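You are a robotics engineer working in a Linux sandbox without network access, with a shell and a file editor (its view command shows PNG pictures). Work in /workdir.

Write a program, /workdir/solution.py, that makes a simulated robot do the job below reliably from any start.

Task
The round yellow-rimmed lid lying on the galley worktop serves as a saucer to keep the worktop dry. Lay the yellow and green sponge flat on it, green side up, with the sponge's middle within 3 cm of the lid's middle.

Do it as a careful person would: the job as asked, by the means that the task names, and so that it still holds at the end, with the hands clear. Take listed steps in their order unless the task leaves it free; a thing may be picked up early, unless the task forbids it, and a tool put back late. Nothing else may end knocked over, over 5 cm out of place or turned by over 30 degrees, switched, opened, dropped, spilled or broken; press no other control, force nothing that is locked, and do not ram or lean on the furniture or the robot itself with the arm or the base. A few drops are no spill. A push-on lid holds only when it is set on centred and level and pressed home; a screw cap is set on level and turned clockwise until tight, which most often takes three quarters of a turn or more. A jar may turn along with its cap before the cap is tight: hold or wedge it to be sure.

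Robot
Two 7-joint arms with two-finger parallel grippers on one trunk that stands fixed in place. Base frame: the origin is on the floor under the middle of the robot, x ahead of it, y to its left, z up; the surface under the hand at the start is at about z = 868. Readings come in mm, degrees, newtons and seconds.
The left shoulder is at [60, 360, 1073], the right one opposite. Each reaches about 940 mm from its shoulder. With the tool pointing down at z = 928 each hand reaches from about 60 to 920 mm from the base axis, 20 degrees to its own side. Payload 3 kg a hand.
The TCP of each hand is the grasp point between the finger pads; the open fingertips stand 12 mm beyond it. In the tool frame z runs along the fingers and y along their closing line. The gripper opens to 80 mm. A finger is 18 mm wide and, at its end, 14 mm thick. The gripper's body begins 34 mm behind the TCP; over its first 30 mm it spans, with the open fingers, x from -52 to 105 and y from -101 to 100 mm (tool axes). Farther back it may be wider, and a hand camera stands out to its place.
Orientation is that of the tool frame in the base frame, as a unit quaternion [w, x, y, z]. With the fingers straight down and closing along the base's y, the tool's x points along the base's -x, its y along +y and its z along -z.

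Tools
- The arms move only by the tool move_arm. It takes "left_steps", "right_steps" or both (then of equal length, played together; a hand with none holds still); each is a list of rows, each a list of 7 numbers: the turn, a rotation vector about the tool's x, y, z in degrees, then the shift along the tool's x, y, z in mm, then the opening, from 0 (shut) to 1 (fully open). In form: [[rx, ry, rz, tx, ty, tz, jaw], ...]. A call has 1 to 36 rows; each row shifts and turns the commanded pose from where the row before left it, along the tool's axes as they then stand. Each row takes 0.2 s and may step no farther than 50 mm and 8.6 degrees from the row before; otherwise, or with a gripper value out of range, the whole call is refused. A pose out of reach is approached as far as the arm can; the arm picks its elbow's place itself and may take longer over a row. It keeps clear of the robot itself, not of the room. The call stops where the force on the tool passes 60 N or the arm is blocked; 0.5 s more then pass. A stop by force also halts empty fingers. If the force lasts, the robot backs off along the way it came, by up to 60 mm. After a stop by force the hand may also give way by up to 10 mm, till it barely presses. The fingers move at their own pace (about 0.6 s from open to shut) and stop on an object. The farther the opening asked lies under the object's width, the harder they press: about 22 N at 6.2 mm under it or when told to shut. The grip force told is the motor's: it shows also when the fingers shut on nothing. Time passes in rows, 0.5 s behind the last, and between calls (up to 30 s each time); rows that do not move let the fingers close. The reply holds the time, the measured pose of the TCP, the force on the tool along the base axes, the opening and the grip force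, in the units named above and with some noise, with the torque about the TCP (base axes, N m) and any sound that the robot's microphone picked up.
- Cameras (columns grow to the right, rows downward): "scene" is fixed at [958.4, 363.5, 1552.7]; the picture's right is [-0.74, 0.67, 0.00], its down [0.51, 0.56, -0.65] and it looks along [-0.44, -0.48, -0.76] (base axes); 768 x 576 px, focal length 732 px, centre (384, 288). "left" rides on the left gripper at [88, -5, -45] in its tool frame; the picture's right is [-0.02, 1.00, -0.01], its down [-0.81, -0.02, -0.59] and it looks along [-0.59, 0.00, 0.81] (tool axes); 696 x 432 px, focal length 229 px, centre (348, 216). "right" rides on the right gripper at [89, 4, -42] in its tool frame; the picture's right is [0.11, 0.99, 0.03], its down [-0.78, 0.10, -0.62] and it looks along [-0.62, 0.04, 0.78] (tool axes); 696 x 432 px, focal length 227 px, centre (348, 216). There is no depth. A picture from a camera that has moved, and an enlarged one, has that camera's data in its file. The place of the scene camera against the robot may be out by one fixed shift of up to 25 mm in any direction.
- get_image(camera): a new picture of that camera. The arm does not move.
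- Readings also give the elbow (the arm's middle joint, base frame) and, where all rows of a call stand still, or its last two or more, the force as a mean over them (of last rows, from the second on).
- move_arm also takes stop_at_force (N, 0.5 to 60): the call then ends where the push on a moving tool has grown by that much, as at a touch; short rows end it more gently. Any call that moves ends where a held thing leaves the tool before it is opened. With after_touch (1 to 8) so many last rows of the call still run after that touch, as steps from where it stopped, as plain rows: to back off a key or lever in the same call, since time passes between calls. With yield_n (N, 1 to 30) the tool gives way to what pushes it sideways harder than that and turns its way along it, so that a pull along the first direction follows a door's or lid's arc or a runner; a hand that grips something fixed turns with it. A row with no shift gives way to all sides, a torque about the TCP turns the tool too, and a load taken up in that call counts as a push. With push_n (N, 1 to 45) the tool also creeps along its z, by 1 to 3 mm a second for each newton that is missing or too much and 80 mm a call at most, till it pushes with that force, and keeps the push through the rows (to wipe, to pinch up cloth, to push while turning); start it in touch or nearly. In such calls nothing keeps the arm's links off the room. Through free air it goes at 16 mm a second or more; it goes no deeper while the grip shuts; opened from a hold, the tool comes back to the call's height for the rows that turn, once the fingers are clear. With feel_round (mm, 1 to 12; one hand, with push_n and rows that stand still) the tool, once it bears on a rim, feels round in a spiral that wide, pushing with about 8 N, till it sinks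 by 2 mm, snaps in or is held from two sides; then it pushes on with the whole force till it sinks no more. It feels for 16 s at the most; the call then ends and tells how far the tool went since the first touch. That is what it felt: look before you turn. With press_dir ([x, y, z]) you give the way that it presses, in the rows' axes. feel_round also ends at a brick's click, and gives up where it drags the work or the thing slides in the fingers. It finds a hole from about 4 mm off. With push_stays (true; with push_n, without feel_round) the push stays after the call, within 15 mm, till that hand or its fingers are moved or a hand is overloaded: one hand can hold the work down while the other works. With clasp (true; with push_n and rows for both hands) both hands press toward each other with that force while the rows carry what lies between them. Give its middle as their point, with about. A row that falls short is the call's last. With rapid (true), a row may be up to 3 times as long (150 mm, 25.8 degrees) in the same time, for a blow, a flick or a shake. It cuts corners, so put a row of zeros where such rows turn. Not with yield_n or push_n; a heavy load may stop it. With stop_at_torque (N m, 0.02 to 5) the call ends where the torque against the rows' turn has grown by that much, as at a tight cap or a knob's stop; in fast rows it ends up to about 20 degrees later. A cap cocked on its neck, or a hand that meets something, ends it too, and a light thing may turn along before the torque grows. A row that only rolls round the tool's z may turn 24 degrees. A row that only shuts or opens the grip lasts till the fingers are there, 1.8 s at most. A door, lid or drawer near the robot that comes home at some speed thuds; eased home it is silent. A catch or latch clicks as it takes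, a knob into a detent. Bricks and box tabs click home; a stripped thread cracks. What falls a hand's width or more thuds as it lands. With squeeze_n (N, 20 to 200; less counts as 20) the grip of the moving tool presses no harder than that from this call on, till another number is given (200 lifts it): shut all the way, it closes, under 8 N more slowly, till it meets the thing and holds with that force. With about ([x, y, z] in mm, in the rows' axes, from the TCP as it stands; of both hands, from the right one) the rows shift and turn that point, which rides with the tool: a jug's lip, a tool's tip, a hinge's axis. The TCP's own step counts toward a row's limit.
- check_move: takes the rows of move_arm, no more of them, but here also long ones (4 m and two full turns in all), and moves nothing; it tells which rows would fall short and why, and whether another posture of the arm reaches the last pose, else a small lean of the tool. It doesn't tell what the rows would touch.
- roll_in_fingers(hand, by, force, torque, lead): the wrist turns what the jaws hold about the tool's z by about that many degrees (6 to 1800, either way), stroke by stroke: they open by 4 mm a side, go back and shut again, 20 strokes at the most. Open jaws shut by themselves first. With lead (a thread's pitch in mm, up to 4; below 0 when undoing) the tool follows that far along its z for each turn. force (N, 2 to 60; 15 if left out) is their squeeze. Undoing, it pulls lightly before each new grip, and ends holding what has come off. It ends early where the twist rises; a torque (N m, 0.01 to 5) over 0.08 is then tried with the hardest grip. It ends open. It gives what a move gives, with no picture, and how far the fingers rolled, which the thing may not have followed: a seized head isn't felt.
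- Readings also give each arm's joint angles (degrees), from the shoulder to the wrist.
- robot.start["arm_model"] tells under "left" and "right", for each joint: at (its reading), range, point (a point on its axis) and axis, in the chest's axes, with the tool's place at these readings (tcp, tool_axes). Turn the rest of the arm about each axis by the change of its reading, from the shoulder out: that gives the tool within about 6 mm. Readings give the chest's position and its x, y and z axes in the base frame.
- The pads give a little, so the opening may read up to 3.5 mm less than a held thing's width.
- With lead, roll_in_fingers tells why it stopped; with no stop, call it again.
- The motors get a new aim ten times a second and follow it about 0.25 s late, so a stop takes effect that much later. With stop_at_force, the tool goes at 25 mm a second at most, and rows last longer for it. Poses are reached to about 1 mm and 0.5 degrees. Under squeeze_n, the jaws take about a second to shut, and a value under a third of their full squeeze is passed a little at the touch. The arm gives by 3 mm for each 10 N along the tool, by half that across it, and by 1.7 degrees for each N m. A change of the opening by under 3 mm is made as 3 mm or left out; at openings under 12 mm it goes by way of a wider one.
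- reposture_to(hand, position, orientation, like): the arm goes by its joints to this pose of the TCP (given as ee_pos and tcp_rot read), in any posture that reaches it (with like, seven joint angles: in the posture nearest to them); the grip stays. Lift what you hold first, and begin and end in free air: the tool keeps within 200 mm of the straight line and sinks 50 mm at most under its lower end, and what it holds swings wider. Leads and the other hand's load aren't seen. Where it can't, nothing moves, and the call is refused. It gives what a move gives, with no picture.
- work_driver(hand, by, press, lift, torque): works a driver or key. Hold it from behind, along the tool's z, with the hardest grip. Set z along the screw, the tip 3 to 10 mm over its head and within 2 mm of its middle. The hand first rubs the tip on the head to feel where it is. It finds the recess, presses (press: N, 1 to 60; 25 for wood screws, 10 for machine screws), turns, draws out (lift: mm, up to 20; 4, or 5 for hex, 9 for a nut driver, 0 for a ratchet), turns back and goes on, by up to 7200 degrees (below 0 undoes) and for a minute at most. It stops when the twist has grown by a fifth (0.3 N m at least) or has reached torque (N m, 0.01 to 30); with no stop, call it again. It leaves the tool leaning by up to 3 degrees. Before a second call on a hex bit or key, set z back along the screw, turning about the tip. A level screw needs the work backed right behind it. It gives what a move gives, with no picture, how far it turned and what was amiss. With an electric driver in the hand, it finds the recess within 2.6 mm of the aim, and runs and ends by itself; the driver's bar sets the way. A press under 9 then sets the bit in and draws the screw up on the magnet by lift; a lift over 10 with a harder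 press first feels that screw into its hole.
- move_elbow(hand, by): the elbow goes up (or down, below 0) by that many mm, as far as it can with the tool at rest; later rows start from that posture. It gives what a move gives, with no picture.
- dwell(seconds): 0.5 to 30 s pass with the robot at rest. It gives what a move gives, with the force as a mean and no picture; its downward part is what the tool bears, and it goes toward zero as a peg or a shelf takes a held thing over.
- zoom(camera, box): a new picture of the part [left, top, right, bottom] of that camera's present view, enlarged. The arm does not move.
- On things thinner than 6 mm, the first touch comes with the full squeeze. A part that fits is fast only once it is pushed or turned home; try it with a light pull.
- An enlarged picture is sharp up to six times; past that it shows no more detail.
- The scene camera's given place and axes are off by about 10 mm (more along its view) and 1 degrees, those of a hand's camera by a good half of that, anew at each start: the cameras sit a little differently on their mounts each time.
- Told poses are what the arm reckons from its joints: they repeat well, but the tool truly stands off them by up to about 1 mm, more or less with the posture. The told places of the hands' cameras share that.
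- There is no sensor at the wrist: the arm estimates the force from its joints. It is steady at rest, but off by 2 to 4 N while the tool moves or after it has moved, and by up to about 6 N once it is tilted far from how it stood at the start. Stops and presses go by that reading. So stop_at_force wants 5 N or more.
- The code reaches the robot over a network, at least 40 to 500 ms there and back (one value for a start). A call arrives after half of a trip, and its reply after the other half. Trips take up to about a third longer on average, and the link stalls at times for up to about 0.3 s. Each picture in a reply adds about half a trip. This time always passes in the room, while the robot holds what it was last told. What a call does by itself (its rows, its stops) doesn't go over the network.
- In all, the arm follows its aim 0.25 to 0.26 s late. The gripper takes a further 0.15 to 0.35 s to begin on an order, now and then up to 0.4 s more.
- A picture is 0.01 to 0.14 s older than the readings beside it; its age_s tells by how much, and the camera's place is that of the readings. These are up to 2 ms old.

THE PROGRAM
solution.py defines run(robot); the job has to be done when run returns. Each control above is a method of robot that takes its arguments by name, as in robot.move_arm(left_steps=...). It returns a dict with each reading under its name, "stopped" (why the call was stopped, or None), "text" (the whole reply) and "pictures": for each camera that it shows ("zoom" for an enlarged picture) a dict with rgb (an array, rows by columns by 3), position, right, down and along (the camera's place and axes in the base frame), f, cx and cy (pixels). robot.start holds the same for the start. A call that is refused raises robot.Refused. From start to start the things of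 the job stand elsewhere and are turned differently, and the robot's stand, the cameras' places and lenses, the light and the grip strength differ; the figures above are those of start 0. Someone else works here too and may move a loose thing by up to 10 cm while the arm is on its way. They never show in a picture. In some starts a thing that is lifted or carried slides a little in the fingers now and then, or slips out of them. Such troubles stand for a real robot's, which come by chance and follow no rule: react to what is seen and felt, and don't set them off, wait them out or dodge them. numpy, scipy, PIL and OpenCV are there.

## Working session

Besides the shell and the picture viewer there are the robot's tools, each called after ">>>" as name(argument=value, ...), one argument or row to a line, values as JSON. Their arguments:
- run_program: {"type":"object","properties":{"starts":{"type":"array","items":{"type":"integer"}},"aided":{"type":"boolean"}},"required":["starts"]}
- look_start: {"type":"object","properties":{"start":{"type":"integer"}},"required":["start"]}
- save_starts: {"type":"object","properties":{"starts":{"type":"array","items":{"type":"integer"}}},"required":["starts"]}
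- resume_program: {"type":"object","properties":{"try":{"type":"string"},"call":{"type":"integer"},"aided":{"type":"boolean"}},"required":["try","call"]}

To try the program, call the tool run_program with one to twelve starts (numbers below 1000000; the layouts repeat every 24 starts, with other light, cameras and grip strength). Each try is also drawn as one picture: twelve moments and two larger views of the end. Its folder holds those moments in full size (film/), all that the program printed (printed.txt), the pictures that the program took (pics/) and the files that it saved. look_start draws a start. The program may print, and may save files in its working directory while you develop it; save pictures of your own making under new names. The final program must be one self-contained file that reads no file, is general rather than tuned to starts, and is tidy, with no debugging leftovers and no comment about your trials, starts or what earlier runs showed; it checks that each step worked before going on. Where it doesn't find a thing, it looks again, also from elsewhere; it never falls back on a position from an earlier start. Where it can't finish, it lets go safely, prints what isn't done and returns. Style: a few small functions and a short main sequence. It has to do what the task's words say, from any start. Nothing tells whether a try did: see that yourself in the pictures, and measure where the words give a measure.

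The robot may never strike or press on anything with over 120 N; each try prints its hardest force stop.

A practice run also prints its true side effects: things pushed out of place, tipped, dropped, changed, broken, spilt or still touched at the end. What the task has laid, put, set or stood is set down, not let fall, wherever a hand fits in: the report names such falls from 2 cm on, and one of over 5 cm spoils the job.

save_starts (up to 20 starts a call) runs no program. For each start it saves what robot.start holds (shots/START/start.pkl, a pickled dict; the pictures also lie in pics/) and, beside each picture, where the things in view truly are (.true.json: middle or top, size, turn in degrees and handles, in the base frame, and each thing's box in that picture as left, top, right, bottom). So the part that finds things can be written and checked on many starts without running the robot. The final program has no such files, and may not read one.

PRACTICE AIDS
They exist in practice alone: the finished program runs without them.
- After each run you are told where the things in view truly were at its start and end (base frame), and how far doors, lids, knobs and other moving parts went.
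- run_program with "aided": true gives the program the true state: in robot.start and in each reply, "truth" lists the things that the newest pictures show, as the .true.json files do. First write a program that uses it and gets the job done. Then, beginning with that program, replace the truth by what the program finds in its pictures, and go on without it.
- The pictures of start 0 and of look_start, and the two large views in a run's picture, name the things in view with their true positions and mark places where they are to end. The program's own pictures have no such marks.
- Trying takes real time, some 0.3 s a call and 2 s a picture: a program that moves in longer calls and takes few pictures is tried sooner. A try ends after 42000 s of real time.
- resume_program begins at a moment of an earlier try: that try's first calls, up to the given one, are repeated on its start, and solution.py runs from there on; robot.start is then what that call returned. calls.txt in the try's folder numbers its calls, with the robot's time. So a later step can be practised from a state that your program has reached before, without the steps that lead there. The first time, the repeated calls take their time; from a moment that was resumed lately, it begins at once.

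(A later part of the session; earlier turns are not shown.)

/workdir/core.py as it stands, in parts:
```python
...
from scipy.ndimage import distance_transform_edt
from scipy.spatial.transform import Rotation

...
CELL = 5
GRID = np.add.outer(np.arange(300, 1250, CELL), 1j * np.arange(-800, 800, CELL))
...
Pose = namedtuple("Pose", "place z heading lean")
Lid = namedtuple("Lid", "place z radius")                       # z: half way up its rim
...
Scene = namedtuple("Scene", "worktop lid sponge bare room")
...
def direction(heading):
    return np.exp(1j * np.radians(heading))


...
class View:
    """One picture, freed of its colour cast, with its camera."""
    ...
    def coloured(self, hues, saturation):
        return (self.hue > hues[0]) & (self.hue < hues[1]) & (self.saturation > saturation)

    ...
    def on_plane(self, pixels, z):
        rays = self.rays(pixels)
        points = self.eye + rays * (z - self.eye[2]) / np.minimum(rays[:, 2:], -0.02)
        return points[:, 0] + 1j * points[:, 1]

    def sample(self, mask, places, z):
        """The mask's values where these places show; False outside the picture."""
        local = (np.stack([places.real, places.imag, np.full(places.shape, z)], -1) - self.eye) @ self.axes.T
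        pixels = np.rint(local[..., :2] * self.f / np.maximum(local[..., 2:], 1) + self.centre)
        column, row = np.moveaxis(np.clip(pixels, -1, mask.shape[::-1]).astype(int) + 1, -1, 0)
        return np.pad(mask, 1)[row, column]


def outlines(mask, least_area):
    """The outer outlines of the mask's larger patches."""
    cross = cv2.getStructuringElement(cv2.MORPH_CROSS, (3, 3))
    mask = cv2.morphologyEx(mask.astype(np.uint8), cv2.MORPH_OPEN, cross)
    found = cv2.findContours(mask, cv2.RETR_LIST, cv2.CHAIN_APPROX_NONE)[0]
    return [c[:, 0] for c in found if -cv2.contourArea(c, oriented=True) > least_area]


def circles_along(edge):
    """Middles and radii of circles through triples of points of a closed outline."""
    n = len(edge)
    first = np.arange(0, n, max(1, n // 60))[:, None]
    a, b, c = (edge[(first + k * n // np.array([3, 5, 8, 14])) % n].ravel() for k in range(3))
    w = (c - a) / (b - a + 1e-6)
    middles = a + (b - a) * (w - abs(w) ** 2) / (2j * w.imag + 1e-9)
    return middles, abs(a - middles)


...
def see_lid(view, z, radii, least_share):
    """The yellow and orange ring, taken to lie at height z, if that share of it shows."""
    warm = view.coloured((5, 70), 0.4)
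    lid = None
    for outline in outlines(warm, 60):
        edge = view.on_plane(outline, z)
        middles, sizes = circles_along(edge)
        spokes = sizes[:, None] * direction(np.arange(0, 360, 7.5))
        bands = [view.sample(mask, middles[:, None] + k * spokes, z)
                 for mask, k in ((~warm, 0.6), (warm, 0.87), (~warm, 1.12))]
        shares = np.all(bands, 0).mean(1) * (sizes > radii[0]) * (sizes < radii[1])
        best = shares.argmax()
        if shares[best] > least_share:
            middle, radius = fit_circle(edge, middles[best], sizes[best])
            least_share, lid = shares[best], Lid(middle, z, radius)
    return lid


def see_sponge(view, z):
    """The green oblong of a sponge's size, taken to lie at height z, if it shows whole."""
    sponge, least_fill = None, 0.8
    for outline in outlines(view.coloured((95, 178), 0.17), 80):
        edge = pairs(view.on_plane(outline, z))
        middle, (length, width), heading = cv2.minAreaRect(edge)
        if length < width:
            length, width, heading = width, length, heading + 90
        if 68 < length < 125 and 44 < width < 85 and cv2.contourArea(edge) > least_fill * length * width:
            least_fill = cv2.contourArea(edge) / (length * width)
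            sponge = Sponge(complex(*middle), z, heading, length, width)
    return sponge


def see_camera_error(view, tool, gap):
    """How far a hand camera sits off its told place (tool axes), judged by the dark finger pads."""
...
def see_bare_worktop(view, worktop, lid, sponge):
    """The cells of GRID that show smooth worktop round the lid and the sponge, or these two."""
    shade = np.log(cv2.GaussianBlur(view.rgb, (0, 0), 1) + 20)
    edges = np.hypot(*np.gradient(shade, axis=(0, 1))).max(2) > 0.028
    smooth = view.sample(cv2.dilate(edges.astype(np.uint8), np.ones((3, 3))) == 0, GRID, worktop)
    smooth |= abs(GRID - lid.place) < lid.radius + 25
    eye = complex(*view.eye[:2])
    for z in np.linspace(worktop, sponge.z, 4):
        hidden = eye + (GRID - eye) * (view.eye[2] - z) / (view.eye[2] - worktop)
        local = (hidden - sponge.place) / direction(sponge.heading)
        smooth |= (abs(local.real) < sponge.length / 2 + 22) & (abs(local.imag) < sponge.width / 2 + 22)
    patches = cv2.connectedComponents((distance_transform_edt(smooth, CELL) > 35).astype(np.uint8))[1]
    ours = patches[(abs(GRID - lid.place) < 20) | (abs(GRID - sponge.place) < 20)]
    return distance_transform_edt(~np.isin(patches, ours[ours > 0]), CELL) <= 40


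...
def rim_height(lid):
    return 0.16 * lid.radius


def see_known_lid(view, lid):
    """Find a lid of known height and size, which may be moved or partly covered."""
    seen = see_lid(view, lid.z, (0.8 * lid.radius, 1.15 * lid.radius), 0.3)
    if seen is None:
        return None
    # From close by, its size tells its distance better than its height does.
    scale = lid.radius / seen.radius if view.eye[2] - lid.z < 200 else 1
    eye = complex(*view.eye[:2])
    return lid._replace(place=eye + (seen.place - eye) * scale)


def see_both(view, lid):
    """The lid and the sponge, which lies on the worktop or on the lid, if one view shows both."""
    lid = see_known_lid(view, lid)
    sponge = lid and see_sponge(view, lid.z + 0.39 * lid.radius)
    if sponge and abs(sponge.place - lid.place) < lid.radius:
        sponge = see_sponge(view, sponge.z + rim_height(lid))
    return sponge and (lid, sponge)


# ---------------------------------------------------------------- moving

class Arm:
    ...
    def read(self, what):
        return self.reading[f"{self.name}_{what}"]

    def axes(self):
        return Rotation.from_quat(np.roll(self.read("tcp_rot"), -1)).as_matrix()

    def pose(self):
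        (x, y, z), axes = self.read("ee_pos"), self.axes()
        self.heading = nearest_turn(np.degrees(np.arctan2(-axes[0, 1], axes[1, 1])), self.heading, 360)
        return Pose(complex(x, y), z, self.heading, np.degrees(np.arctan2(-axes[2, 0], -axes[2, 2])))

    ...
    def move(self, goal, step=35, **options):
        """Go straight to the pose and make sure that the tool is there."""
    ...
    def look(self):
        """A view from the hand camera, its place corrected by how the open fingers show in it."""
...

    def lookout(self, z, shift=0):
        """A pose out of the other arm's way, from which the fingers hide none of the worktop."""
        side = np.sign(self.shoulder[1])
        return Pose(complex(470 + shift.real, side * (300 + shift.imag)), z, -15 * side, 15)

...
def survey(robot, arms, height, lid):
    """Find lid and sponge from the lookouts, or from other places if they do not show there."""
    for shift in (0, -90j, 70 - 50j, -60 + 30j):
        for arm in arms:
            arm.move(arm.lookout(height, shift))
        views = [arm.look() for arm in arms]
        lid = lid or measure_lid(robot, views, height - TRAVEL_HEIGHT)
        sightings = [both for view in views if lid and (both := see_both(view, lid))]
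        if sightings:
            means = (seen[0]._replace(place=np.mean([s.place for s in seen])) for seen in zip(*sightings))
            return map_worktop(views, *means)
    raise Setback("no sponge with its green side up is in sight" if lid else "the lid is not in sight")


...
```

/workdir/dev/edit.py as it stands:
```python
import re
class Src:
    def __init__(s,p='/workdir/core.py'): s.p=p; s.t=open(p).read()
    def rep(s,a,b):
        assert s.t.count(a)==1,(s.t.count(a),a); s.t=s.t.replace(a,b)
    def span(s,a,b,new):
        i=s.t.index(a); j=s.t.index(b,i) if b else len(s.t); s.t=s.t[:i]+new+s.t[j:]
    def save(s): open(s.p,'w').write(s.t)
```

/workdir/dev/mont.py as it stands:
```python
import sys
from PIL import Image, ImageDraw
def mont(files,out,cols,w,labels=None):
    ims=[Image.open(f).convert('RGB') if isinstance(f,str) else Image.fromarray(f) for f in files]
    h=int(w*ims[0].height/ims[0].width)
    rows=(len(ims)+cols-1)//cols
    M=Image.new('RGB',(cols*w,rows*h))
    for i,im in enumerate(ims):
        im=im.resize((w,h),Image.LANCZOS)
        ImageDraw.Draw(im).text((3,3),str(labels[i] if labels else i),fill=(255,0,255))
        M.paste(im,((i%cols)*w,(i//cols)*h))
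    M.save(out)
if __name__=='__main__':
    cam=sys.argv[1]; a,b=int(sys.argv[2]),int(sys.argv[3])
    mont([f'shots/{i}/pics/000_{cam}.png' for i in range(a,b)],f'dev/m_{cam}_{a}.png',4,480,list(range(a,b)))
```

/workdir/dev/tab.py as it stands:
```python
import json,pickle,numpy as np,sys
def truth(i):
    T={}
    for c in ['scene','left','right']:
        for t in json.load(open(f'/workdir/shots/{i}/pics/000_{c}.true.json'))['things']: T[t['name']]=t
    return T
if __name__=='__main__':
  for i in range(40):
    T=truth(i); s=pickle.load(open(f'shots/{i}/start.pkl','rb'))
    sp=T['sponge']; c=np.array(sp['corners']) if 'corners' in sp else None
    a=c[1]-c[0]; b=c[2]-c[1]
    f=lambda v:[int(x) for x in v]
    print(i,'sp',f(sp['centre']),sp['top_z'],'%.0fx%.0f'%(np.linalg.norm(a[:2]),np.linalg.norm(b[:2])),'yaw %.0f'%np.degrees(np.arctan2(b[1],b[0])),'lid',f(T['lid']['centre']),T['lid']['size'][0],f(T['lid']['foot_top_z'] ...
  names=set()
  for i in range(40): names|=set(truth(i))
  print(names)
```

View /workdir/dev/t.png

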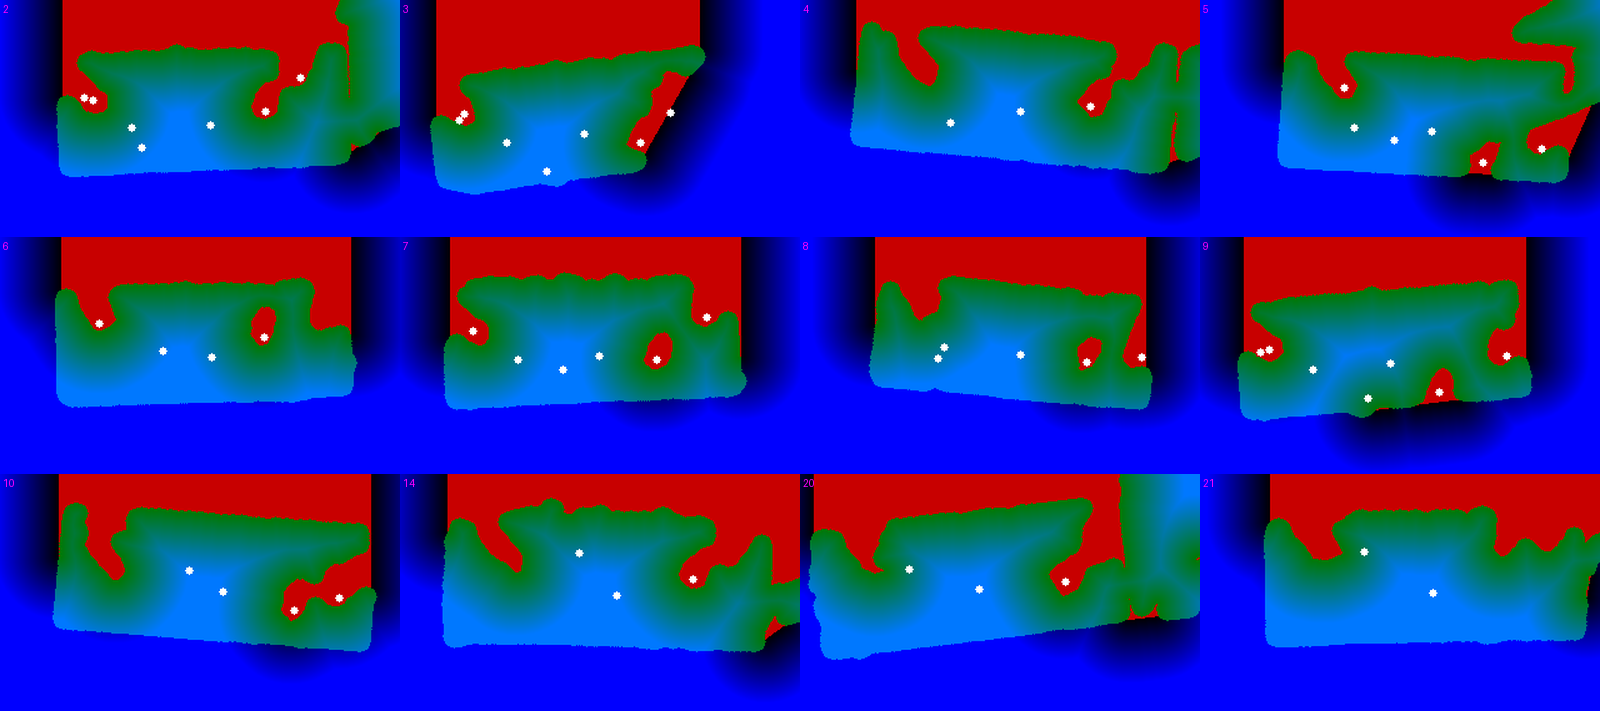

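```bash
cd /workdir; cat > dev/t2.py <<'E'
import sys,glob,json,pickle,os; sys.path[:0]=['/workdir','/workdir/dev']
import numpy as np, core
from core import *
from PIL import Image
from mont import mont
def load(f):
    p=json.load(open(f[:-4]+'.json')); p['rgb']=np.array(Image.open(f).convert('RGB')); return p
def toolof(p,s,h):
    q=s[h+'_tcp_rot']; R0=Rotation.from_quat(q[1:]+q[:1]).as_matrix(); p0=s['pictures'][h]
    A=lambda p:np.array([p[k] for k in('right','down','along')]).T
    R=A(p)@A(p0).T@R0; t=np.array(p['position'])-R@R0.T@(p0['position']-np.array(s[h+'_ee_pos']))
    return Pose(complex(*t[:2]),t[2],np.degrees(np.arctan2(-R[0,1],R[1,1])),np.degrees(np.arctan2(-R[2,0],-R[2,2])))
if __name__=='__main__':
  bad=[];lab=[];n=0
  for i in sorted(map(int,os.listdir('shots'))):
    s=pickle.load(open(f'shots/{i}/start.pkl','rb'))
    for h in('left','right'):
        P=[s['pictures'][h]]+[load(f) for f in sorted(glob.glob(f'runs/005_start{i}/pics/*{h}.png'))[1:]]
        E=[]
        for k,p in enumerate(P):
            v=View(p)
            if v.coloured((95,178),.17)[250:,250:450].mean()>.2 or v.coloured((30,70),.3)[250:,250:450].mean()>.3: continue
            e=see_camera_error(v,toolof(p,s,h),80); n+=1
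            if e is None: bad.append(p['rgb'][216:,100:600]); lab.append(f'{i} {h} {k}')
            else: E.append(e)
        if len(E)>1 and np.ptp(E,axis=0).max()>2: print(i,h,np.round(E,1).tolist())
  print(n,lab)
  if bad: mont(bad,'dev/t.png',3,500,lab)
E
python dev/t2.py
```

```text
160 ['3 left 2', '4 left 3', '5 right 5', '6 left 2', '6 right 2', '8 left 1', '8 left 2', '8 left 3', '8 left 5', '8 left 6', '8 left 7', '9 left 0', '10 left 5', '17 left 0', '19 left 0', '24 left 0', '25 left 0', '26 left 0', '31 left 0', '36 left 0']
```

View /workdir/dev/t.png

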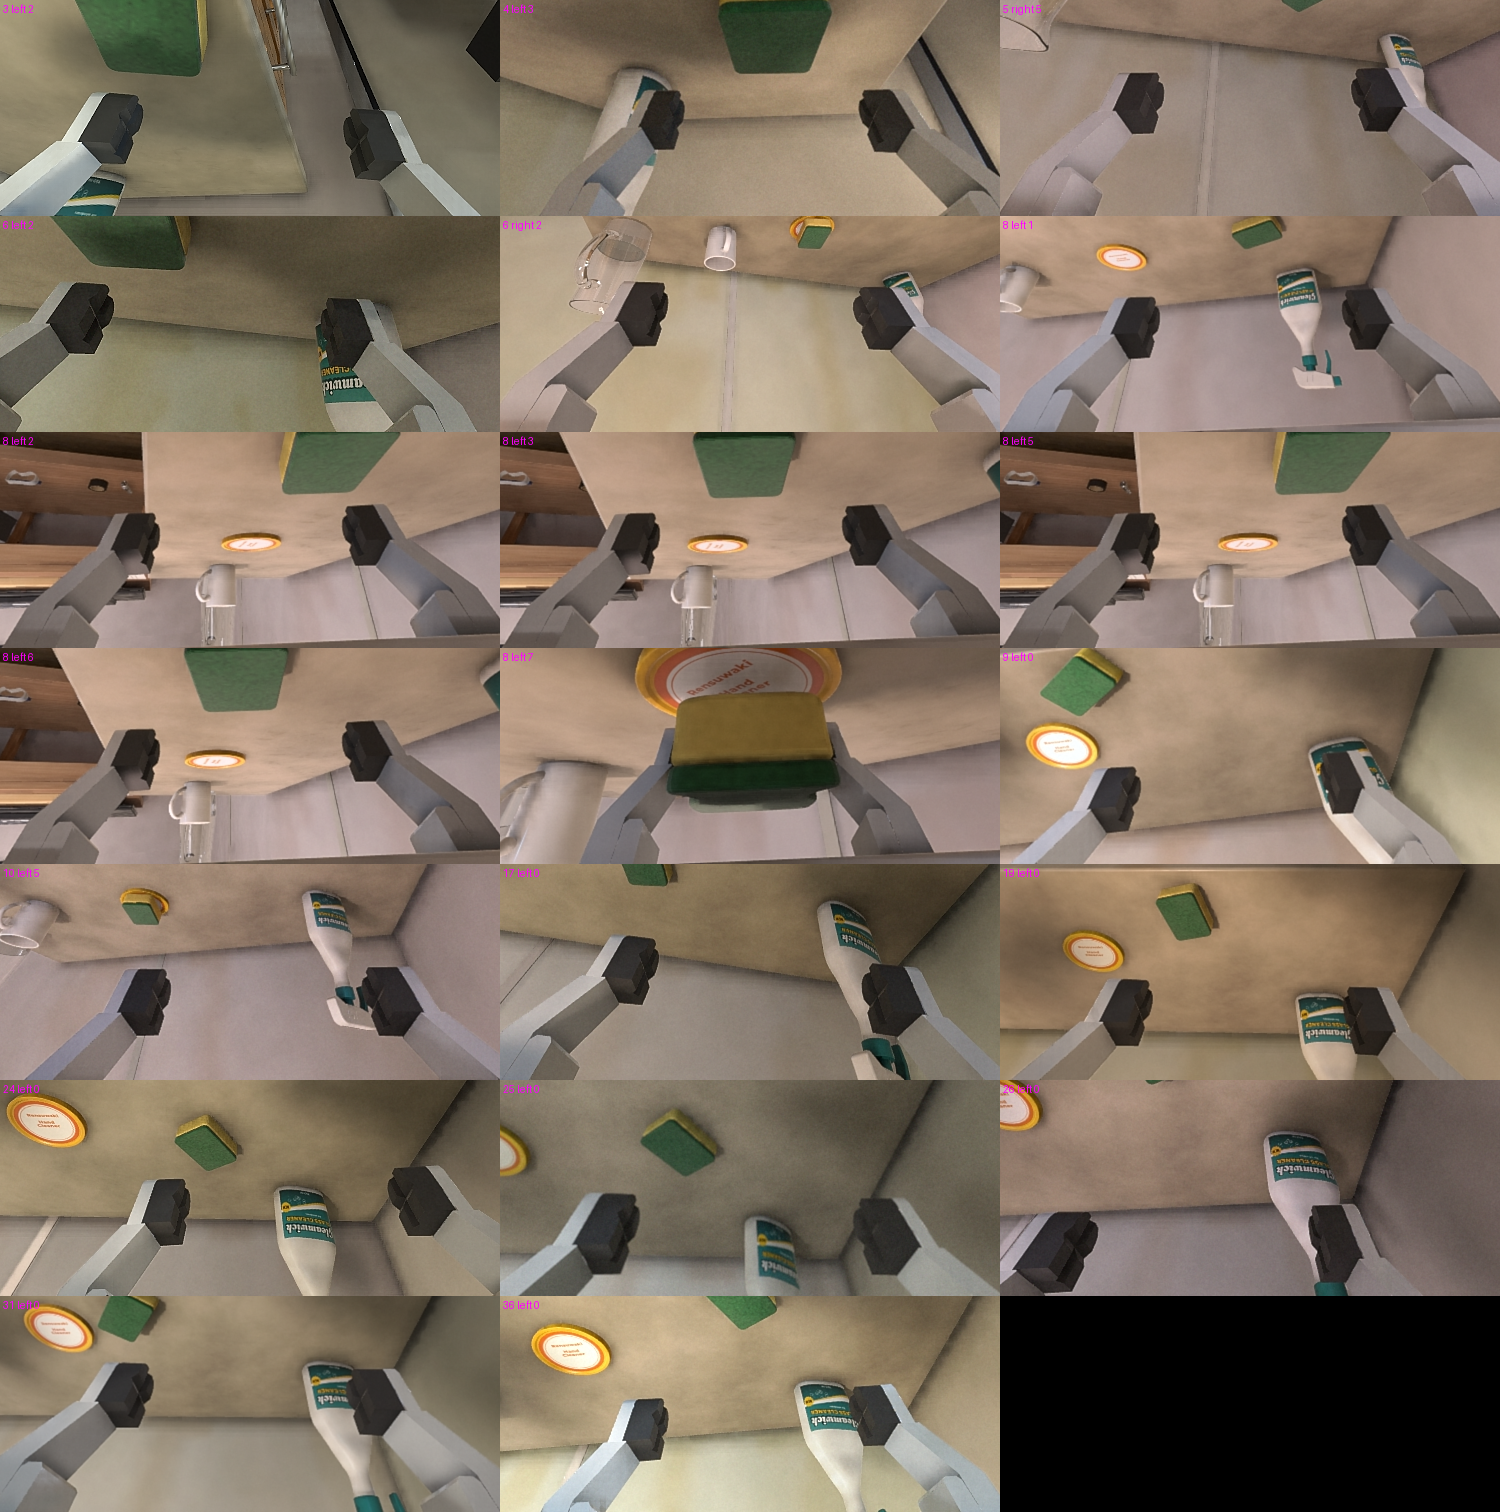

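```bash
cd /workdir; python - <<'E'
import sys; sys.path.insert(0,'dev')
from edit import Src
s=Src()
s.rep("np.ptp(tips) > 0.025","np.ptp(tips) > 0.05")
s.rep("GRIP_DEPTH = 7 ","GRIP_DEPTH = 5 ")
s.rep("np.geomspace(15, 120, 16)","np.geomspace(15, 120, 22)")
s.rep("""    beyond_front_edge = np.cumsum(distance_transform_edt(whole, CELL) > 25, 0) > 0
    room = distance_transform_edt(bare | ~beyond_front_edge, CELL)
    return Scene(worktop, lid, sponge, distance_transform_edt(bare, CELL), room)
""","""    beyond_front_edge = np.cumsum(distance_transform_edt(whole, CELL) > 25, 0) > 0
    taken = binary_opening(beyond_front_edge & ~bare, np.ones((5, 5)))
    return Scene(worktop, lid, sponge, distance_transform_edt(bare, CELL), distance_transform_edt(~taken, CELL))
""")
s.rep("import distance_transform_edt","import binary_opening, distance_transform_edt")
s.rep("CELL = 5\n","LOOKOUTS = (0, -90j, 70 - 50j, -60 + 30j)   # ahead and outward of the usual place to look from\nCELL = 5\n")
s.rep("for shift in (0, -90j, 70 - 50j, -60 + 30j):","for shift in LOOKOUTS:")
s.span("    def look(self):","        error = see_camera_error",'''    def look(self):
        return self.corrected(self.robot.get_image(camera=self.name))

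    def corrected(self, reply):
        """The hand camera's view, its place corrected by how the open fingers show in it."""
        view, tool = View(reply["pictures"][self.name]), self.pose()
''')
s.rep("        self.camera_errors = []\n","        self.camera_errors = []\n        self.corrected(robot.start)\n")
s.rep("def measure_lid(",'''def calibrate(arm, height):
    """Look from one place after another till the finger pads have stood out against what is behind."""
    for shift in reversed(LOOKOUTS):
        if not arm.camera_errors:
            arm.move(arm.lookout(height, shift))
            arm.look()


def measure_lid(''')
s.rep('''show there."""
''','''show there."""
    for arm in arms:
        calibrate(arm, height)
''')
s.save()
E
python dev/t2.py; cat core.py dev/hook.py > solution.py
```

```text
6 left [[-0.2, 4.5, -6.3], [-0.0, 4.6, -6.4], [2.8, 5.6, -8.5], [0.1, 4.6, -6.4], [-0.2, 4.7, -6.0]]
160 ['3 left 2', '4 left 3', '6 right 2', '8 left 2', '8 left 3', '8 left 5', '8 left 6', '8 left 7', '9 left 0', '10 left 5', '16 left 0', '17 left 0', '19 left 0', '25 left 0', '26 left 0', '31 left 0', '36 left 0']
```

>>> run_program(
  starts=[107,108,109,111,112,113,114,115,118,119,120,121],
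)

```text
start 107: the program ran to its end; ended at 40 s after 30 calls; force stops 0; side effects: none; picture: runs/006_start107/film.png
truly, at the start (base frame, mm): sponge middle [723.0, 249.0, 931.0]; lid middle [748.0, -90.0, 920.0], turned 83.0 degrees; mug middle [593.0, -406.0, 963.0], turned -178.0 degrees; water jug middle [691.0, -543.0, 1023.0], turned -90.0 degrees
truly, at the end (base frame, mm): sponge middle [742.0, -90.0, 941.0]; lid middle [748.0, -90.0, 920.0], turned 83.0 degrees; mug middle [593.0, -406.0, 963.0], turned -178.0 degrees; water jug middle [691.0, -543.0, 1023.0], turned -90.0 degrees
truly, parts that move: spray bottle trigger turns from 0 (shut) to 20 (open) degrees: -0 at the start, -0 to -0 on the way, -0 at the end; top galley unit drawer slides from 0 (shut) to 406 (open) mm: 0 at the start, 0 to 0 on the way, 0 at the end; second galley unit drawer slides from 0 (shut) to 406 (open) mm: 0 at the start, 0 to 0 on the way, 0 at the end; third galley unit drawer slides from 0 (shut) to 406 (open) mm: 0 at the start, 0 to 0 on the way, 0 at the end
Done: the sponge lies green side up on the lid, 5 mm from its middle.

start 108: the program ran to its end; ended at 45 s after 31 calls; force stops 0; side effects: none; picture: runs/006_start108/film.png
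truly, at the start (base frame, mm): sponge middle [612.0, 302.0, 984.0]; lid middle [727.0, 4.0, 972.0], turned 92.0 degrees; mug middle [819.0, -236.0, 1018.0], turned 158.0 degrees; top galley unit drawer middle [712.0, 355.0, 840.0], slid to 0.0 (shut 0.0, open 420.0)
truly, at the end (base frame, mm): sponge middle [725.0, 5.0, 994.0]; lid middle [727.0, 4.0, 972.0], turned 92.0 degrees
truly, parts that move: top galley unit drawer slides from 0 (shut) to 420 (open) mm: 0 at the start, 0 to 0 on the way, 0 at the end; spray bottle trigger turns from 0 (shut) to 20 (open) degrees: -0 at the start, -0 to -0 on the way, -0 at the end; second galley unit drawer slides from 0 (shut) to 420 (open) mm: 0 at the start, 0 to 0 on the way, 0 at the end
Done: the sponge lies green side up on the lid, 2 mm from its middle.

start 109: the program ran to its end; ended at 35 s after 31 calls; force stops 0; side effects: none; picture: runs/006_start109/film.png
truly, at the start (base frame, mm): sponge middle [570.0, 322.0, 869.0]; lid middle [726.0, 44.0, 858.0], turned 94.0 degrees; mug middle [686.0, -152.0, 899.0], turned -180.0 degrees; spray bottle trigger middle [806.0, 515.0, 1067.0], turned to -0.0 degrees (shut 0.0, open 20.0); water jug middle [857.0, -281.0, 954.0], turned -124.0 degrees; spray bottle middle [840.0, 510.0, 982.0], turned -9.0 degrees; top galley unit drawer middle [704.0, 359.0, 739.0], slid to 0.0 (shut 0.0, open 378.0)
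truly, at the end (base frame, mm): sponge middle [721.0, 37.0, 879.0]; lid middle [726.0, 44.0, 858.0], turned 94.0 degrees; mug middle [686.0, -152.0, 899.0], turned -180.0 degrees; spray bottle trigger middle [806.0, 515.0, 1067.0], turned to -0.0 degrees (shut 0.0, open 20.0)
truly, parts that move: spray bottle trigger turns from 0 (shut) to 20 (open) degrees: -0 at the start, -0 to -0 on the way, -0 at the end; top galley unit drawer slides from 0 (shut) to 378 (open) mm: 0 at the start, 0 to 0 on the way, 0 at the end; second galley unit drawer slides from 0 (shut) to 378 (open) mm: 0 at the start, 0 to 0 on the way, 0 at the end; third galley unit drawer slides from 0 (shut) to 378 (open) mm: 0 at the start, 0 to 0 on the way, 0 at the end
Done: the sponge lies green side up on the lid, 9 mm from its middle.

start 111: the program ran to its end; ended at 42 s after 30 calls; force stops 0; side effects: none; picture: runs/006_start111/film.png
truly, at the start (base frame, mm): sponge middle [728.0, 208.0, 937.0]; lid middle [766.0, -132.0, 925.0], turned 89.0 degrees; mug middle [753.0, -423.0, 969.0], turned 111.0 degrees; spray bottle trigger middle [877.0, 311.0, 1150.0], turned to -0.0 degrees (shut 0.0, open 20.0); spray bottle middle [880.0, 273.0, 1058.0], turned -84.0 degrees; water jug middle [821.0, -627.0, 1029.0], turned -136.0 degrees
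truly, at the end (base frame, mm): sponge middle [760.0, -128.0, 947.0]; lid middle [767.0, -131.0, 925.0], turned 89.0 degrees; spray bottle trigger middle [877.0, 311.0, 1150.0], turned to -0.0 degrees (shut 0.0, open 20.0); mug middle [753.0, -423.0, 969.0], turned 111.0 degrees
truly, parts that move: spray bottle trigger turns from 0 (shut) to 20 (open) degrees: -0 at the start, -0 to -0 on the way, -0 at the end; top galley unit drawer slides from 0 (shut) to 408 (open) mm: 0 at the start, 0 to 0 on the way, 0 at the end; second galley unit drawer slides from 0 (shut) to 408 (open) mm: 0 at the start, 0 to 0 on the way, 0 at the end; third galley unit drawer slides from 0 (shut) to 408 (open) mm: 0 at the start, 0 to 0 on the way, 0 at the end
Done: the sponge lies green side up on the lid, 6 mm from its middle.

start 112: the program ran to its end; ended at 35 s after 30 calls; force stops 0; side effects: none; picture: runs/006_start112/film.png
truly, at the start (base frame, mm): sponge middle [822.0, 76.0, 857.0]; lid middle [796.0, -102.0, 847.0], turned 87.0 degrees; mug middle [657.0, -388.0, 887.0], turned 164.0 degrees; water jug middle [681.0, -542.0, 942.0], turned -153.0 degrees; spray bottle middle [945.0, 349.0, 968.0], turned -100.0 degrees; top galley unit drawer middle [811.0, 210.0, 729.0], slid to 0.0 (shut 0.0, open 374.0)
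truly, at the end (base frame, mm): sponge middle [788.0, -101.0, 866.0]; lid middle [795.0, -102.0, 847.0], turned 87.0 degrees; mug middle [657.0, -388.0, 887.0], turned 164.0 degrees; water jug middle [681.0, -542.0, 942.0], turned -153.0 degrees
truly, parts that move: top galley unit drawer slides from 0 (shut) to 374 (open) mm: 0 at the start, 0 to 0 on the way, 0 at the end; spray bottle trigger turns from 0 (shut) to 20 (open) degrees: -0 at the start, -0 to -0 on the way, -0 at the end; second galley unit drawer slides from 0 (shut) to 374 (open) mm: 0 at the start, 0 to 0 on the way, 0 at the end; third galley unit drawer slides from 0 (shut) to 374 (open) mm: 0 at the start, 0 to 0 on the way, 0 at the end
Done: the sponge lies green side up on the lid, 4 mm from its middle.

start 113: the program ran to its end; ended at 39 s after 34 calls; force stops 0; side effects: none; picture: runs/006_start113/film.png
truly, at the start (base frame, mm): sponge middle [813.0, 50.0, 972.0]; lid middle [772.0, -92.0, 960.0], turned 86.0 degrees; mug middle [684.0, -369.0, 1005.0], turned 141.0 degrees; water jug middle [693.0, -581.0, 1066.0], turned -149.0 degrees
truly, at the end (base frame, mm): sponge middle [770.0, -91.0, 982.0]; lid middle [772.0, -92.0, 960.0], turned 86.0 degrees; mug middle [684.0, -369.0, 1005.0], turned 141.0 degrees
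truly, parts that move: top galley unit drawer slides from 0 (shut) to 420 (open) mm: 0 at the start, 0 to 0 on the way, 0 at the end; second galley unit drawer slides from 0 (shut) to 420 (open) mm: 0 at the start, 0 to 0 on the way, 0 at the end
Done: the sponge lies green side up on the lid, 2 mm from its middle.

start 114: the program ran to its end; ended at 127 s after 155 calls; force stops 0; side effects: none; picture: runs/006_start114/film.png
truly, at the start (base frame, mm): sponge middle [627.0, 323.0, 855.0]; lid middle [736.0, 15.0, 844.0], turned 95.0 degrees; spray bottle trigger middle [834.0, 439.0, 1049.0], turned to -0.0 degrees (shut 0.0, open 20.0); spray bottle middle [834.0, 405.0, 965.0], turned -90.0 degrees; mug middle [814.0, -248.0, 885.0], turned 157.0 degrees
truly, at the end (base frame, mm): sponge middle [728.0, 20.0, 864.0]; lid middle [736.0, 15.0, 844.0], turned 95.0 degrees
truly, parts that move: spray bottle trigger turns from 0 (shut) to 20 (open) degrees: -0 at the start, -0 to -0 on the way, -0 at the end; top galley unit drawer slides from 0 (shut) to 372 (open) mm: 0 at the start, 0 to 0 on the way, 0 at the end; second galley unit drawer slides from 0 (shut) to 372 (open) mm: 0 at the start, 0 to 0 on the way, 0 at the end; third galley unit drawer slides from 0 (shut) to 372 (open) mm: 0 at the start, 0 to 0 on the way, 0 at the end
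Setback: no sponge with its green side up is in sight.
Setback: no sponge with its green side up is in sight.
Setback: no sponge with its green side up is in sight.
Setback: no sponge with its green side up is in sight.
Setback: no sponge with its green side up is in sight.
Setback: no sponge with its green side up is in sight.
Setback: no sponge with its green side up is in sight.
Setback: no sponge with its green side up is in sight.
Not done: the sponge is not seen lying green side up on the middle of the lid.

start 115: the program ran to its end; ended at 39 s after 30 calls; force stops 0; side effects: none; picture: runs/006_start115/film.png
truly, at the start (base frame, mm): sponge middle [658.0, 156.0, 863.0]; lid middle [775.0, -33.0, 852.0], turned 92.0 degrees; mug middle [826.0, -326.0, 892.0], turned 136.0 degrees
truly, at the end (base frame, mm): sponge middle [774.0, -35.0, 872.0]; lid middle [775.0, -33.0, 852.0], turned 92.0 degrees
truly, parts that move: spray bottle trigger turns from 0 (shut) to 20 (open) degrees: -0 at the start, -0 to -0 on the way, -0 at the end; top galley unit drawer slides from 0 (shut) to 372 (open) mm: 0 at the start, 0 to 0 on the way, 0 at the end; second galley unit drawer slides from 0 (shut) to 372 (open) mm: 0 at the start, 0 to 0 on the way, 0 at the end; third galley unit drawer slides from 0 (shut) to 372 (open) mm: 0 at the start, 0 to 0 on the way, 0 at the end
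Done: the sponge lies green side up on the lid, 4 mm from its middle.

start 118: the program ran to its end; ended at 40 s after 30 calls; force stops 0; side effects: none; picture: runs/006_start118/film.png
truly, at the start (base frame, mm): sponge middle [808.0, 100.0, 976.0]; lid middle [741.0, -114.0, 964.0], turned 87.0 degrees; spray bottle trigger middle [863.0, 341.0, 1186.0], turned to -0.0 degrees (shut 0.0, open 20.0); mug middle [712.0, -274.0, 1010.0], turned 127.0 degrees; spray bottle middle [895.0, 323.0, 1095.0], turned -29.0 degrees; top galley unit drawer middle [759.0, 240.0, 830.0], slid to 0.0 (shut 0.0, open 425.0); water jug middle [847.0, -476.0, 1071.0], turned -137.0 degrees
truly, at the end (base frame, mm): sponge middle [732.0, -116.0, 986.0]; lid middle [741.0, -114.0, 964.0], turned 87.0 degrees; mug middle [712.0, -274.0, 1010.0], turned 127.0 degrees; spray bottle trigger middle [863.0, 341.0, 1186.0], turned to -0.0 degrees (shut 0.0, open 20.0)
truly, parts that move: spray bottle trigger turns from 0 (shut) to 20 (open) degrees: -0 at the start, -0 to -0 on the way, -0 at the end; top galley unit drawer slides from 0 (shut) to 425 (open) mm: 0 at the start, 0 to 0 on the way, 0 at the end; second galley unit drawer slides from 0 (shut) to 425 (open) mm: 0 at the start, 0 to 0 on the way, 0 at the end
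Done: the sponge lies green side up on the lid, 9 mm from its middle.

start 119: the program ran to its end; ended at 41 s after 33 calls; force stops 0; side effects: none; picture: runs/006_start119/film.png
truly, at the start (base frame, mm): sponge middle [643.0, 83.0, 973.0]; lid middle [772.0, -103.0, 961.0], turned 89.0 degrees; spray bottle middle [904.0, 393.0, 1107.0], turned -86.0 degrees; mug middle [715.0, -408.0, 1006.0], turned 176.0 degrees; top galley unit drawer middle [779.0, 245.0, 829.0], slid to 0.0 (shut 0.0, open 417.0)
truly, at the end (base frame, mm): sponge middle [771.0, -108.0, 983.0]; lid middle [772.0, -103.0, 961.0], turned 89.0 degrees; mug middle [715.0, -408.0, 1006.0], turned 176.0 degrees
truly, parts that move: top galley unit drawer slides from 0 (shut) to 417 (open) mm: 0 at the start, 0 to 0 on the way, 0 at the end; second galley unit drawer slides from 0 (shut) to 417 (open) mm: 0 at the start, 0 to 0 on the way, 0 at the end; spray bottle trigger turns from 0 (shut) to 20 (open) degrees: -0 at the start, -0 to -0 on the way, -0 at the end
Done: the sponge lies green side up on the lid, 4 mm from its middle.

start 120: the program ran to its end; ended at 36 s after 30 calls; force stops 0; side effects: none; picture: runs/006_start120/film.png
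truly, at the start (base frame, mm): sponge middle [789.0, 149.0, 883.0]; lid middle [730.0, -96.0, 872.0], turned 83.0 degrees; mug middle [631.0, -330.0, 913.0], turned 74.0 degrees; water jug middle [598.0, -493.0, 968.0], turned -93.0 degrees; top galley unit drawer middle [767.0, 219.0, 753.0], slid to 0.0 (shut 0.0, open 379.0)
truly, at the end (base frame, mm): sponge middle [732.0, -94.0, 892.0]; lid middle [730.0, -96.0, 872.0], turned 83.0 degrees; water jug middle [598.0, -493.0, 968.0], turned -93.0 degrees; mug middle [631.0, -330.0, 913.0], turned 74.0 degrees
truly, parts that move: top galley unit drawer slides from 0 (shut) to 379 (open) mm: 0 at the start, 0 to 0 on the way, 0 at the end; spray bottle trigger turns from 0 (shut) to 20 (open) degrees: -0 at the start, -0 to -0 on the way, -0 at the end; second galley unit drawer slides from 0 (shut) to 379 (open) mm: 0 at the start, 0 to 0 on the way, 0 at the end; third galley unit drawer slides from 0 (shut) to 379 (open) mm: 0 at the start, 0 to 0 on the way, 0 at the end
Done: the sponge lies green side up on the lid, 9 mm from its middle.

start 121: the program ran to its end; ended at 35 s after 30 calls; force stops 0; side effects: none; picture: runs/006_start121/film.png
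truly, at the start (base frame, mm): sponge middle [699.0, 214.0, 936.0]; lid middle [733.0, -95.0, 924.0], turned 88.0 degrees; mug middle [721.0, -395.0, 968.0], turned -175.0 degrees
truly, at the end (base frame, mm): sponge middle [736.0, -93.0, 945.0]; lid middle [733.0, -95.0, 924.0], turned 88.0 degrees; mug middle [721.0, -395.0, 968.0], turned -175.0 degrees
truly, parts that move: top galley unit drawer slides from 0 (shut) to 406 (open) mm: 0 at the start, 0 to 0 on the way, 0 at the end; second galley unit drawer slides from 0 (shut) to 406 (open) mm: 0 at the start, 0 to 0 on the way, 0 at the end; third galley unit drawer slides from 0 (shut) to 406 (open) mm: 0 at the start, 0 to 0 on the way, 0 at the end
Done: the sponge lies green side up on the lid, 6 mm from its middle.
```

```bash
cd /workdir; grep -v '^mv' runs/006_start114/log.txt | head -24 | cut -c1-160; cat > dev/t3.py <<'E'
import sys; sys.path[:0]=['/workdir','/workdir/dev']
from t2 import *
ims=[]
for h,idx in(('left',[1,5,6]),('right',[1,2,3])):
    F=sorted(glob.glob(f'runs/006_start114/pics/*{h}.png'))
    for k in idx:
        p=load(F[k]); v=View(p); l=v.axes@(np.array([736,15,844])-v.eye); u=(l[:2]*v.f/l[2]+v.centre).astype(int)
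        c=lambda a:np.ascontiguousarray(a[u[1]-40:u[1]+40,u[0]-50:u[0]+50])
        m=np.dstack([v.coloured((5,70),.4),v.coloured((95,178),.17),0*v.grey]).astype(np.uint8)*255
        ims+=[c(p['rgb']),c(m)]
mont(ims,'dev/t.png',6,260)
E
python dev/t3.py
```

```text
see_camera_error [-7.9 -5.4 12. ]
see_camera_error [-4.8  2.5 -0.9]
see_camera_error [-7.8 -4.8 12.3]
see_camera_error [-7.   3.2  1.1]
see_known_lid Lid(729.7+20.0j,847.7,55.8)
see_known_lid Lid(727.2+20.0j,847.7,55.8)
survey 843.2 Lid(728.5+20.0j,847.7,55.8)  Sponge(621.2+328.4j,869.4,90.6,87.8,59.1) 
plan_carry Plan(left,-89.4,0.0,0.0,0.0,None)
see_camera_error None
see_camera_error None
measure_sponge Sponge(627.6+322.6j,864.6,90.0,90.9,61.2)
see_known_lid None
see_camera_error [-6.5  3.   0.8]
see_known_lid Lid(727.1+18.4j,847.7,55.8)
carry Pose(728.5+20.0j,868.5,-89.9,0.0)
see_camera_error [-8.  -4.6 11.1]
see_camera_error [-6.8  3.1  0.7]
see_known_lid None
see_known_lid None
see_camera_error [-8.4 -5.6 12.3]
see_camera_error [-6.4  2.8  0.5]
see_known_lid None
see_known_lid None
see_camera_error [-7.8 -4.7 12.2]
```

View /workdir/dev/t.png

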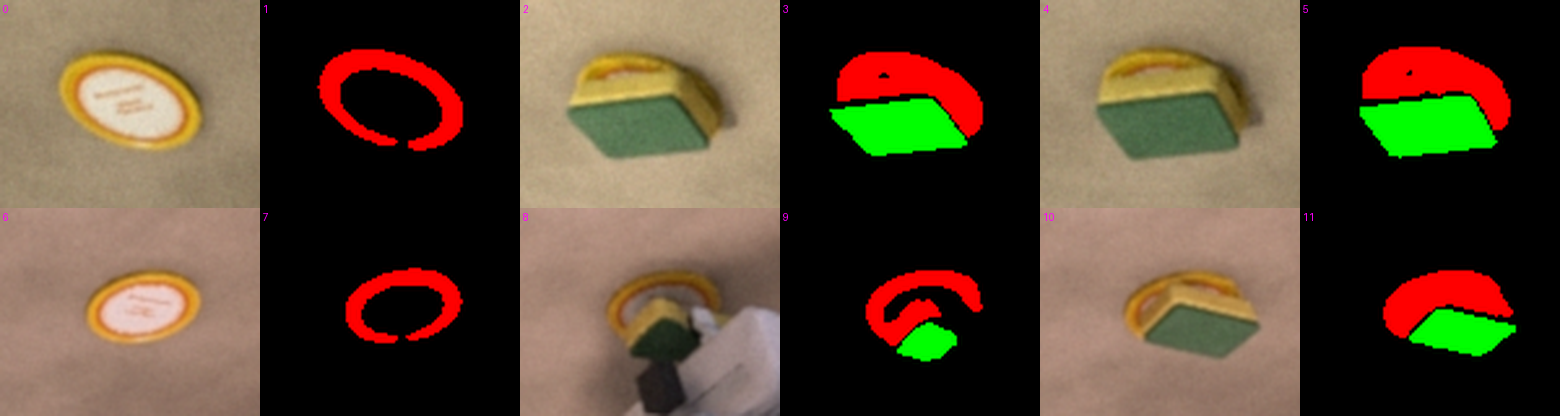

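```bash
cd /workdir; python - <<'E'
import sys; sys.path.insert(0,'dev')
from edit import Src
s=Src()
s.span("    def sample(self","def outlines",'''    def pixels(self, places, z):
        local = (np.stack([places.real, places.imag, np.full(places.shape, z)], -1) - self.eye) @ self.axes.T
        return np.rint(local[..., :2] * self.f / np.maximum(local[..., 2:], 1) + self.centre).astype(np.int32)

    def sample(self, mask, places, z):
        """The mask's values where these places show; False outside the picture."""
        column, row = np.moveaxis(np.clip(self.pixels(places, z), -1, mask.shape[::-1]) + 1, -1, 0)
        return np.pad(mask, 1)[row, column]


''')
s.span("def circles_along","def see_sponge",'''def silhouette(view, sponge, margin):
    """The pixels that the sponge covers, its yellow sides included."""
    corner = complex(sponge.length / 2 + margin, sponge.width / 2 + margin)
    corners = sponge.place + direction(sponge.heading) * np.outer([1, -1], [corner, corner.conjugate()]).ravel()
    box = np.vstack([view.pixels(corners, z) for z in (sponge.z, sponge.z - 0.42 * sponge.width)])
    return cv2.fillConvexPoly(np.zeros(view.grey.shape, np.uint8), cv2.convexHull(box), 1) > 0


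def circles_along(edge, radii):
    """Middles and radii of circles that follow stretches of a closed outline."""
    n = len(edge)
    first = np.arange(0, n, max(1, n // 60))[:, None]
    a, b, c = (edge[(first + k * n // np.array([3, 5, 8, 14])) % n].ravel() for k in range(3))
    w = (c - b) / (a - b + 1e-6)
    inward = (a - b) * (w - abs(w) ** 2) / (2j * w.imag + 1e-9)
    sizes = np.clip(abs(inward), *radii)
    return b + sizes * direction(np.angle(inward, deg=True)), sizes


def fit_circle(edge, middle, radius, radii):
    """Refine a circle on those points of the outlines that lie near it."""
    near = edge[abs(abs(edge - middle) - radius) < 0.1 * radius] - middle
    x, y, radius = least_squares(lambda c: abs(near - complex(*c[:2])) - c[2], [0, 0, radius], loss="soft_l1",
                                 bounds=([-15, -15, radii[0]], [15, 15, radii[1]])).x
    return middle + complex(x, y), radius


def see_lid(view, z, radii, least_share, sponge=None):
    """The yellow and orange ring, taken to lie at height z, if that share of it shows."""
    warm = view.coloured((5, 70), 0.37)
    if sponge:
        warm &= ~silhouette(view, sponge, 0)
    edges = [view.on_plane(outline, z) for outline in outlines(warm, 25)]
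    if not edges:
        return None
    middles, sizes = map(np.concatenate, zip(*(circles_along(edge, radii) for edge in edges)))
    spokes = sizes[:, None] * direction(np.arange(0, 360, 7.5))
    bands = [view.sample(mask, middles[:, None] + k * spokes, z)
             for mask, k in ((~warm, 0.58), (warm, 0.88), (~warm, 1.12))]
    shares = np.all(bands, 0).mean(1)
    best = shares.argmax()
    if shares[best] < least_share:
        return None
    middle, radius = fit_circle(np.concatenate(edges), middles[best], sizes[best], radii)
    return Lid(middle, z, radius)


''')
s.span("    smooth = view.sample(","    patches =",'''    plain = cv2.dilate(edges.astype(np.uint8), np.ones((3, 3))) == 0
    smooth = view.sample(plain | silhouette(view, sponge, 22), GRID, worktop)
    smooth |= abs(GRID - lid.place) < lid.radius + 25
''')
s.span("def see_known_lid","# ---------------------------------------------------------------- moving",'''def see_known_lid(view, lid, sponge=None):
    """Find a lid of known height and size, which may be moved or partly covered."""
    play = 0.18 if view.eye[2] - lid.z < 200 else 0.005     # from close by, its size tells its distance
    seen = see_lid(view, lid.z, lid.radius * np.array([1 - play, 1 + play]), 0.3, sponge)
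    eye = complex(*view.eye[:2])
    return seen and lid._replace(place=eye + (seen.place - eye) * lid.radius / seen.radius)


def see_both(view, lid):
    """The lid and the sponge, which lies on the worktop or on the lid, if one view shows both."""
    sponge = see_sponge(view, lid.z + 0.39 * lid.radius)
    lid = sponge and see_known_lid(view, lid, sponge)
    if lid and abs(sponge.place - lid.place) < lid.radius:
        sponge = see_sponge(view, sponge.z + rim_height(lid))
    return lid and sponge and (lid, sponge)


''')
s.rep("else 0.005 ","else 0.001 ")
s.rep("from scipy.spatial","from scipy.optimize import least_squares\nfrom scipy.spatial")
s.rep("LOOKOUTS = (0, -90j, 70 - 50j, -60 + 30j)   # ahead and outward of the usual place to look from",
      "LOOKOUTS = [(470, 300, 0), (620, 200, 70), (480, 190, 40), (620, 320, 60)]   # ahead, aside, higher")
s.rep("def lookout(self, z, shift=0):","def lookout(self, z, where=LOOKOUTS[0]):")
s.rep("""        side = np.sign(self.shoulder[1])
        return Pose(complex(470 + shift.real, side * (300 + shift.imag)), z, -15 * side, 15)""",
"""        side, (ahead, aside, higher) = np.sign(self.shoulder[1]), where
        return Pose(complex(ahead, side * aside), z + higher, -15 * side, 15)""")
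s.t=s.t.replace("for shift in reversed(LOOKOUTS)","for where in LOOKOUTS").replace("for shift in LOOKOUTS","for where in LOOKOUTS").replace("lookout(height, shift)","lookout(height, where)")
s.rep("""        if sightings:
            means""","""        if sightings and all(abs(seen[0].place - seen[-1].place) < 35 for seen in zip(*sightings)):
            means""")
s.save()
E
cat > dev/t4.py <<'E'
import sys,re; sys.path[:0]=['/workdir','/workdir/dev']
from t2 import *
from tab import truth
import time
SH=[]
src=open('core.py').read().replace("    best = shares.argmax()\n","    best = shares.argmax(); SH.append((shares[best], shares[abs(middles-middles[best])>90].max(initial=0)))\n")
G={'SH':SH}; exec(src,G)
for d in sorted(glob.glob(sys.argv[1])):
    i=int(d.split('start')[1]); T=truth(i%24); L=T['lid']['centre']
    log=open(d+'/log.txt').read(); m=re.search(r'survey \S+ Lid\((\S+),(\S+),(\S+)\).*Sponge\((\S+?),',log)
    lid=Lid(complex(m[1]),float(m[2]),float(m[3])); o=f"{i} first survey sponge off {abs(complex(m[4])-complex(*T['sponge']['centre'][:2])):.0f} z {lid.z-L[2]:.0f}|"
    for h in('left','right'):
        F=sorted(glob.glob(f'{d}/pics/*{h}.png')); v=G['View'](load(F[-1] if i!=114 else F[5 if h=='left' else 3]))
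        r=G['see_both'](v,lid)
        o+=f" {h} {np.round(SH[-1],2)} "+(f"{np.round(r[1].place-r[0].place)}" if r else 'None')
    print(o)
E
python dev/t4.py 'runs/00[56]_*'
```

```text
10 first survey sponge off 3 z -5| left [0.54 0.17] (-0+0j) right [0.54 0.25] (-1-1j)
14 first survey sponge off 5 z 1| left [0.77 0.17] (-1+4j) right [0.56 0.23] (1+4j)
2 first survey sponge off 1 z 1| left [0.65 0.21] (1+3j) right [0.54 0.17] (3+6j)
20 first survey sponge off 6 z 3| left [0.6  0.23] (5-5j) right [0.62 0.21] (6+1j)
21 first survey sponge off 9 z -2| left [0.48 0.21] (9-7j) right [0.73 0.25] (8+3j)
3 first survey sponge off 4 z -9| left [0.54 0.31] (4-6j) right [0.56 0.25] (4-2j)
4 first survey sponge off 7 z -4| left [0.65 0.17] -3j right [0.48 0.21] (3-2j)
5 first survey sponge off 5 z -5| left [0.58 0.21] (2+10j) right [0.56 0.21] (5+4j)
6 first survey sponge off 4 z -6| left [0.52 0.17] (-2+0j) right [0.65 0.21] 1j
7 first survey sponge off 1 z 1| left [0.75 0.17] (1+2j) right [0.52 0.23] (6+6j)
8 first survey sponge off 6 z -3| left [0.77 0.17] (3+3j) right [0.48 0.17] (12+7j)
9 first survey sponge off 3 z -4| left [0.62 0.21] (3-4j) right [0.52 0.23] (5+1j)
107 first survey sponge off 6 z 2| left [0.5  0.19] (-7+2j) right [0.6  0.23] (-4+1j)
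108 first survey sponge off 4 z 2| left [0.5  0.19] (-1+1j) right [0.75 0.19] (-1-0j)
109 first survey sponge off 13 z 2| left [0.54 0.12] (-4-7j) right [0.77 0.17] (-8-8j)
111 first survey sponge off 3 z -1| left [0.6  0.21] (-4-1j) right [0.48 0.23] (-4+3j)
112 first survey sponge off 5 z 4| left [0.75 0.19] (-5-2j) right [0.46 0.21] (-4+0j)
113 first survey sponge off 4 z -1| left [0.58 0.17] (-4+5j) right [0.6  0.19] (-1-1j)
114 first survey sponge off 8 z 4| left [0.5  0.19] (-7+3j) right [0.35 0.21] (-6+8j)
115 first survey sponge off 3 z -9| left [0.52 0.19] (-0-2j) right [0.65 0.23] (3+1j)
118 first survey sponge off 12 z 3| left [0.77 0.19] (-9-2j) right [0.48 0.23] (-7-5j)
119 first survey sponge off 5 z -2| left [0.58 0.25] (-2-4j) right [0.77 0.21] -4j
120 first survey sponge off 3 z -7| left [0.42 0.21] (6-4j) right [0.56 0.23] (12+9j)
121 first survey sponge off 3 z -8| left [0.52 0.21] (5+1j) right [0.54 0.23] (8+6j)
```

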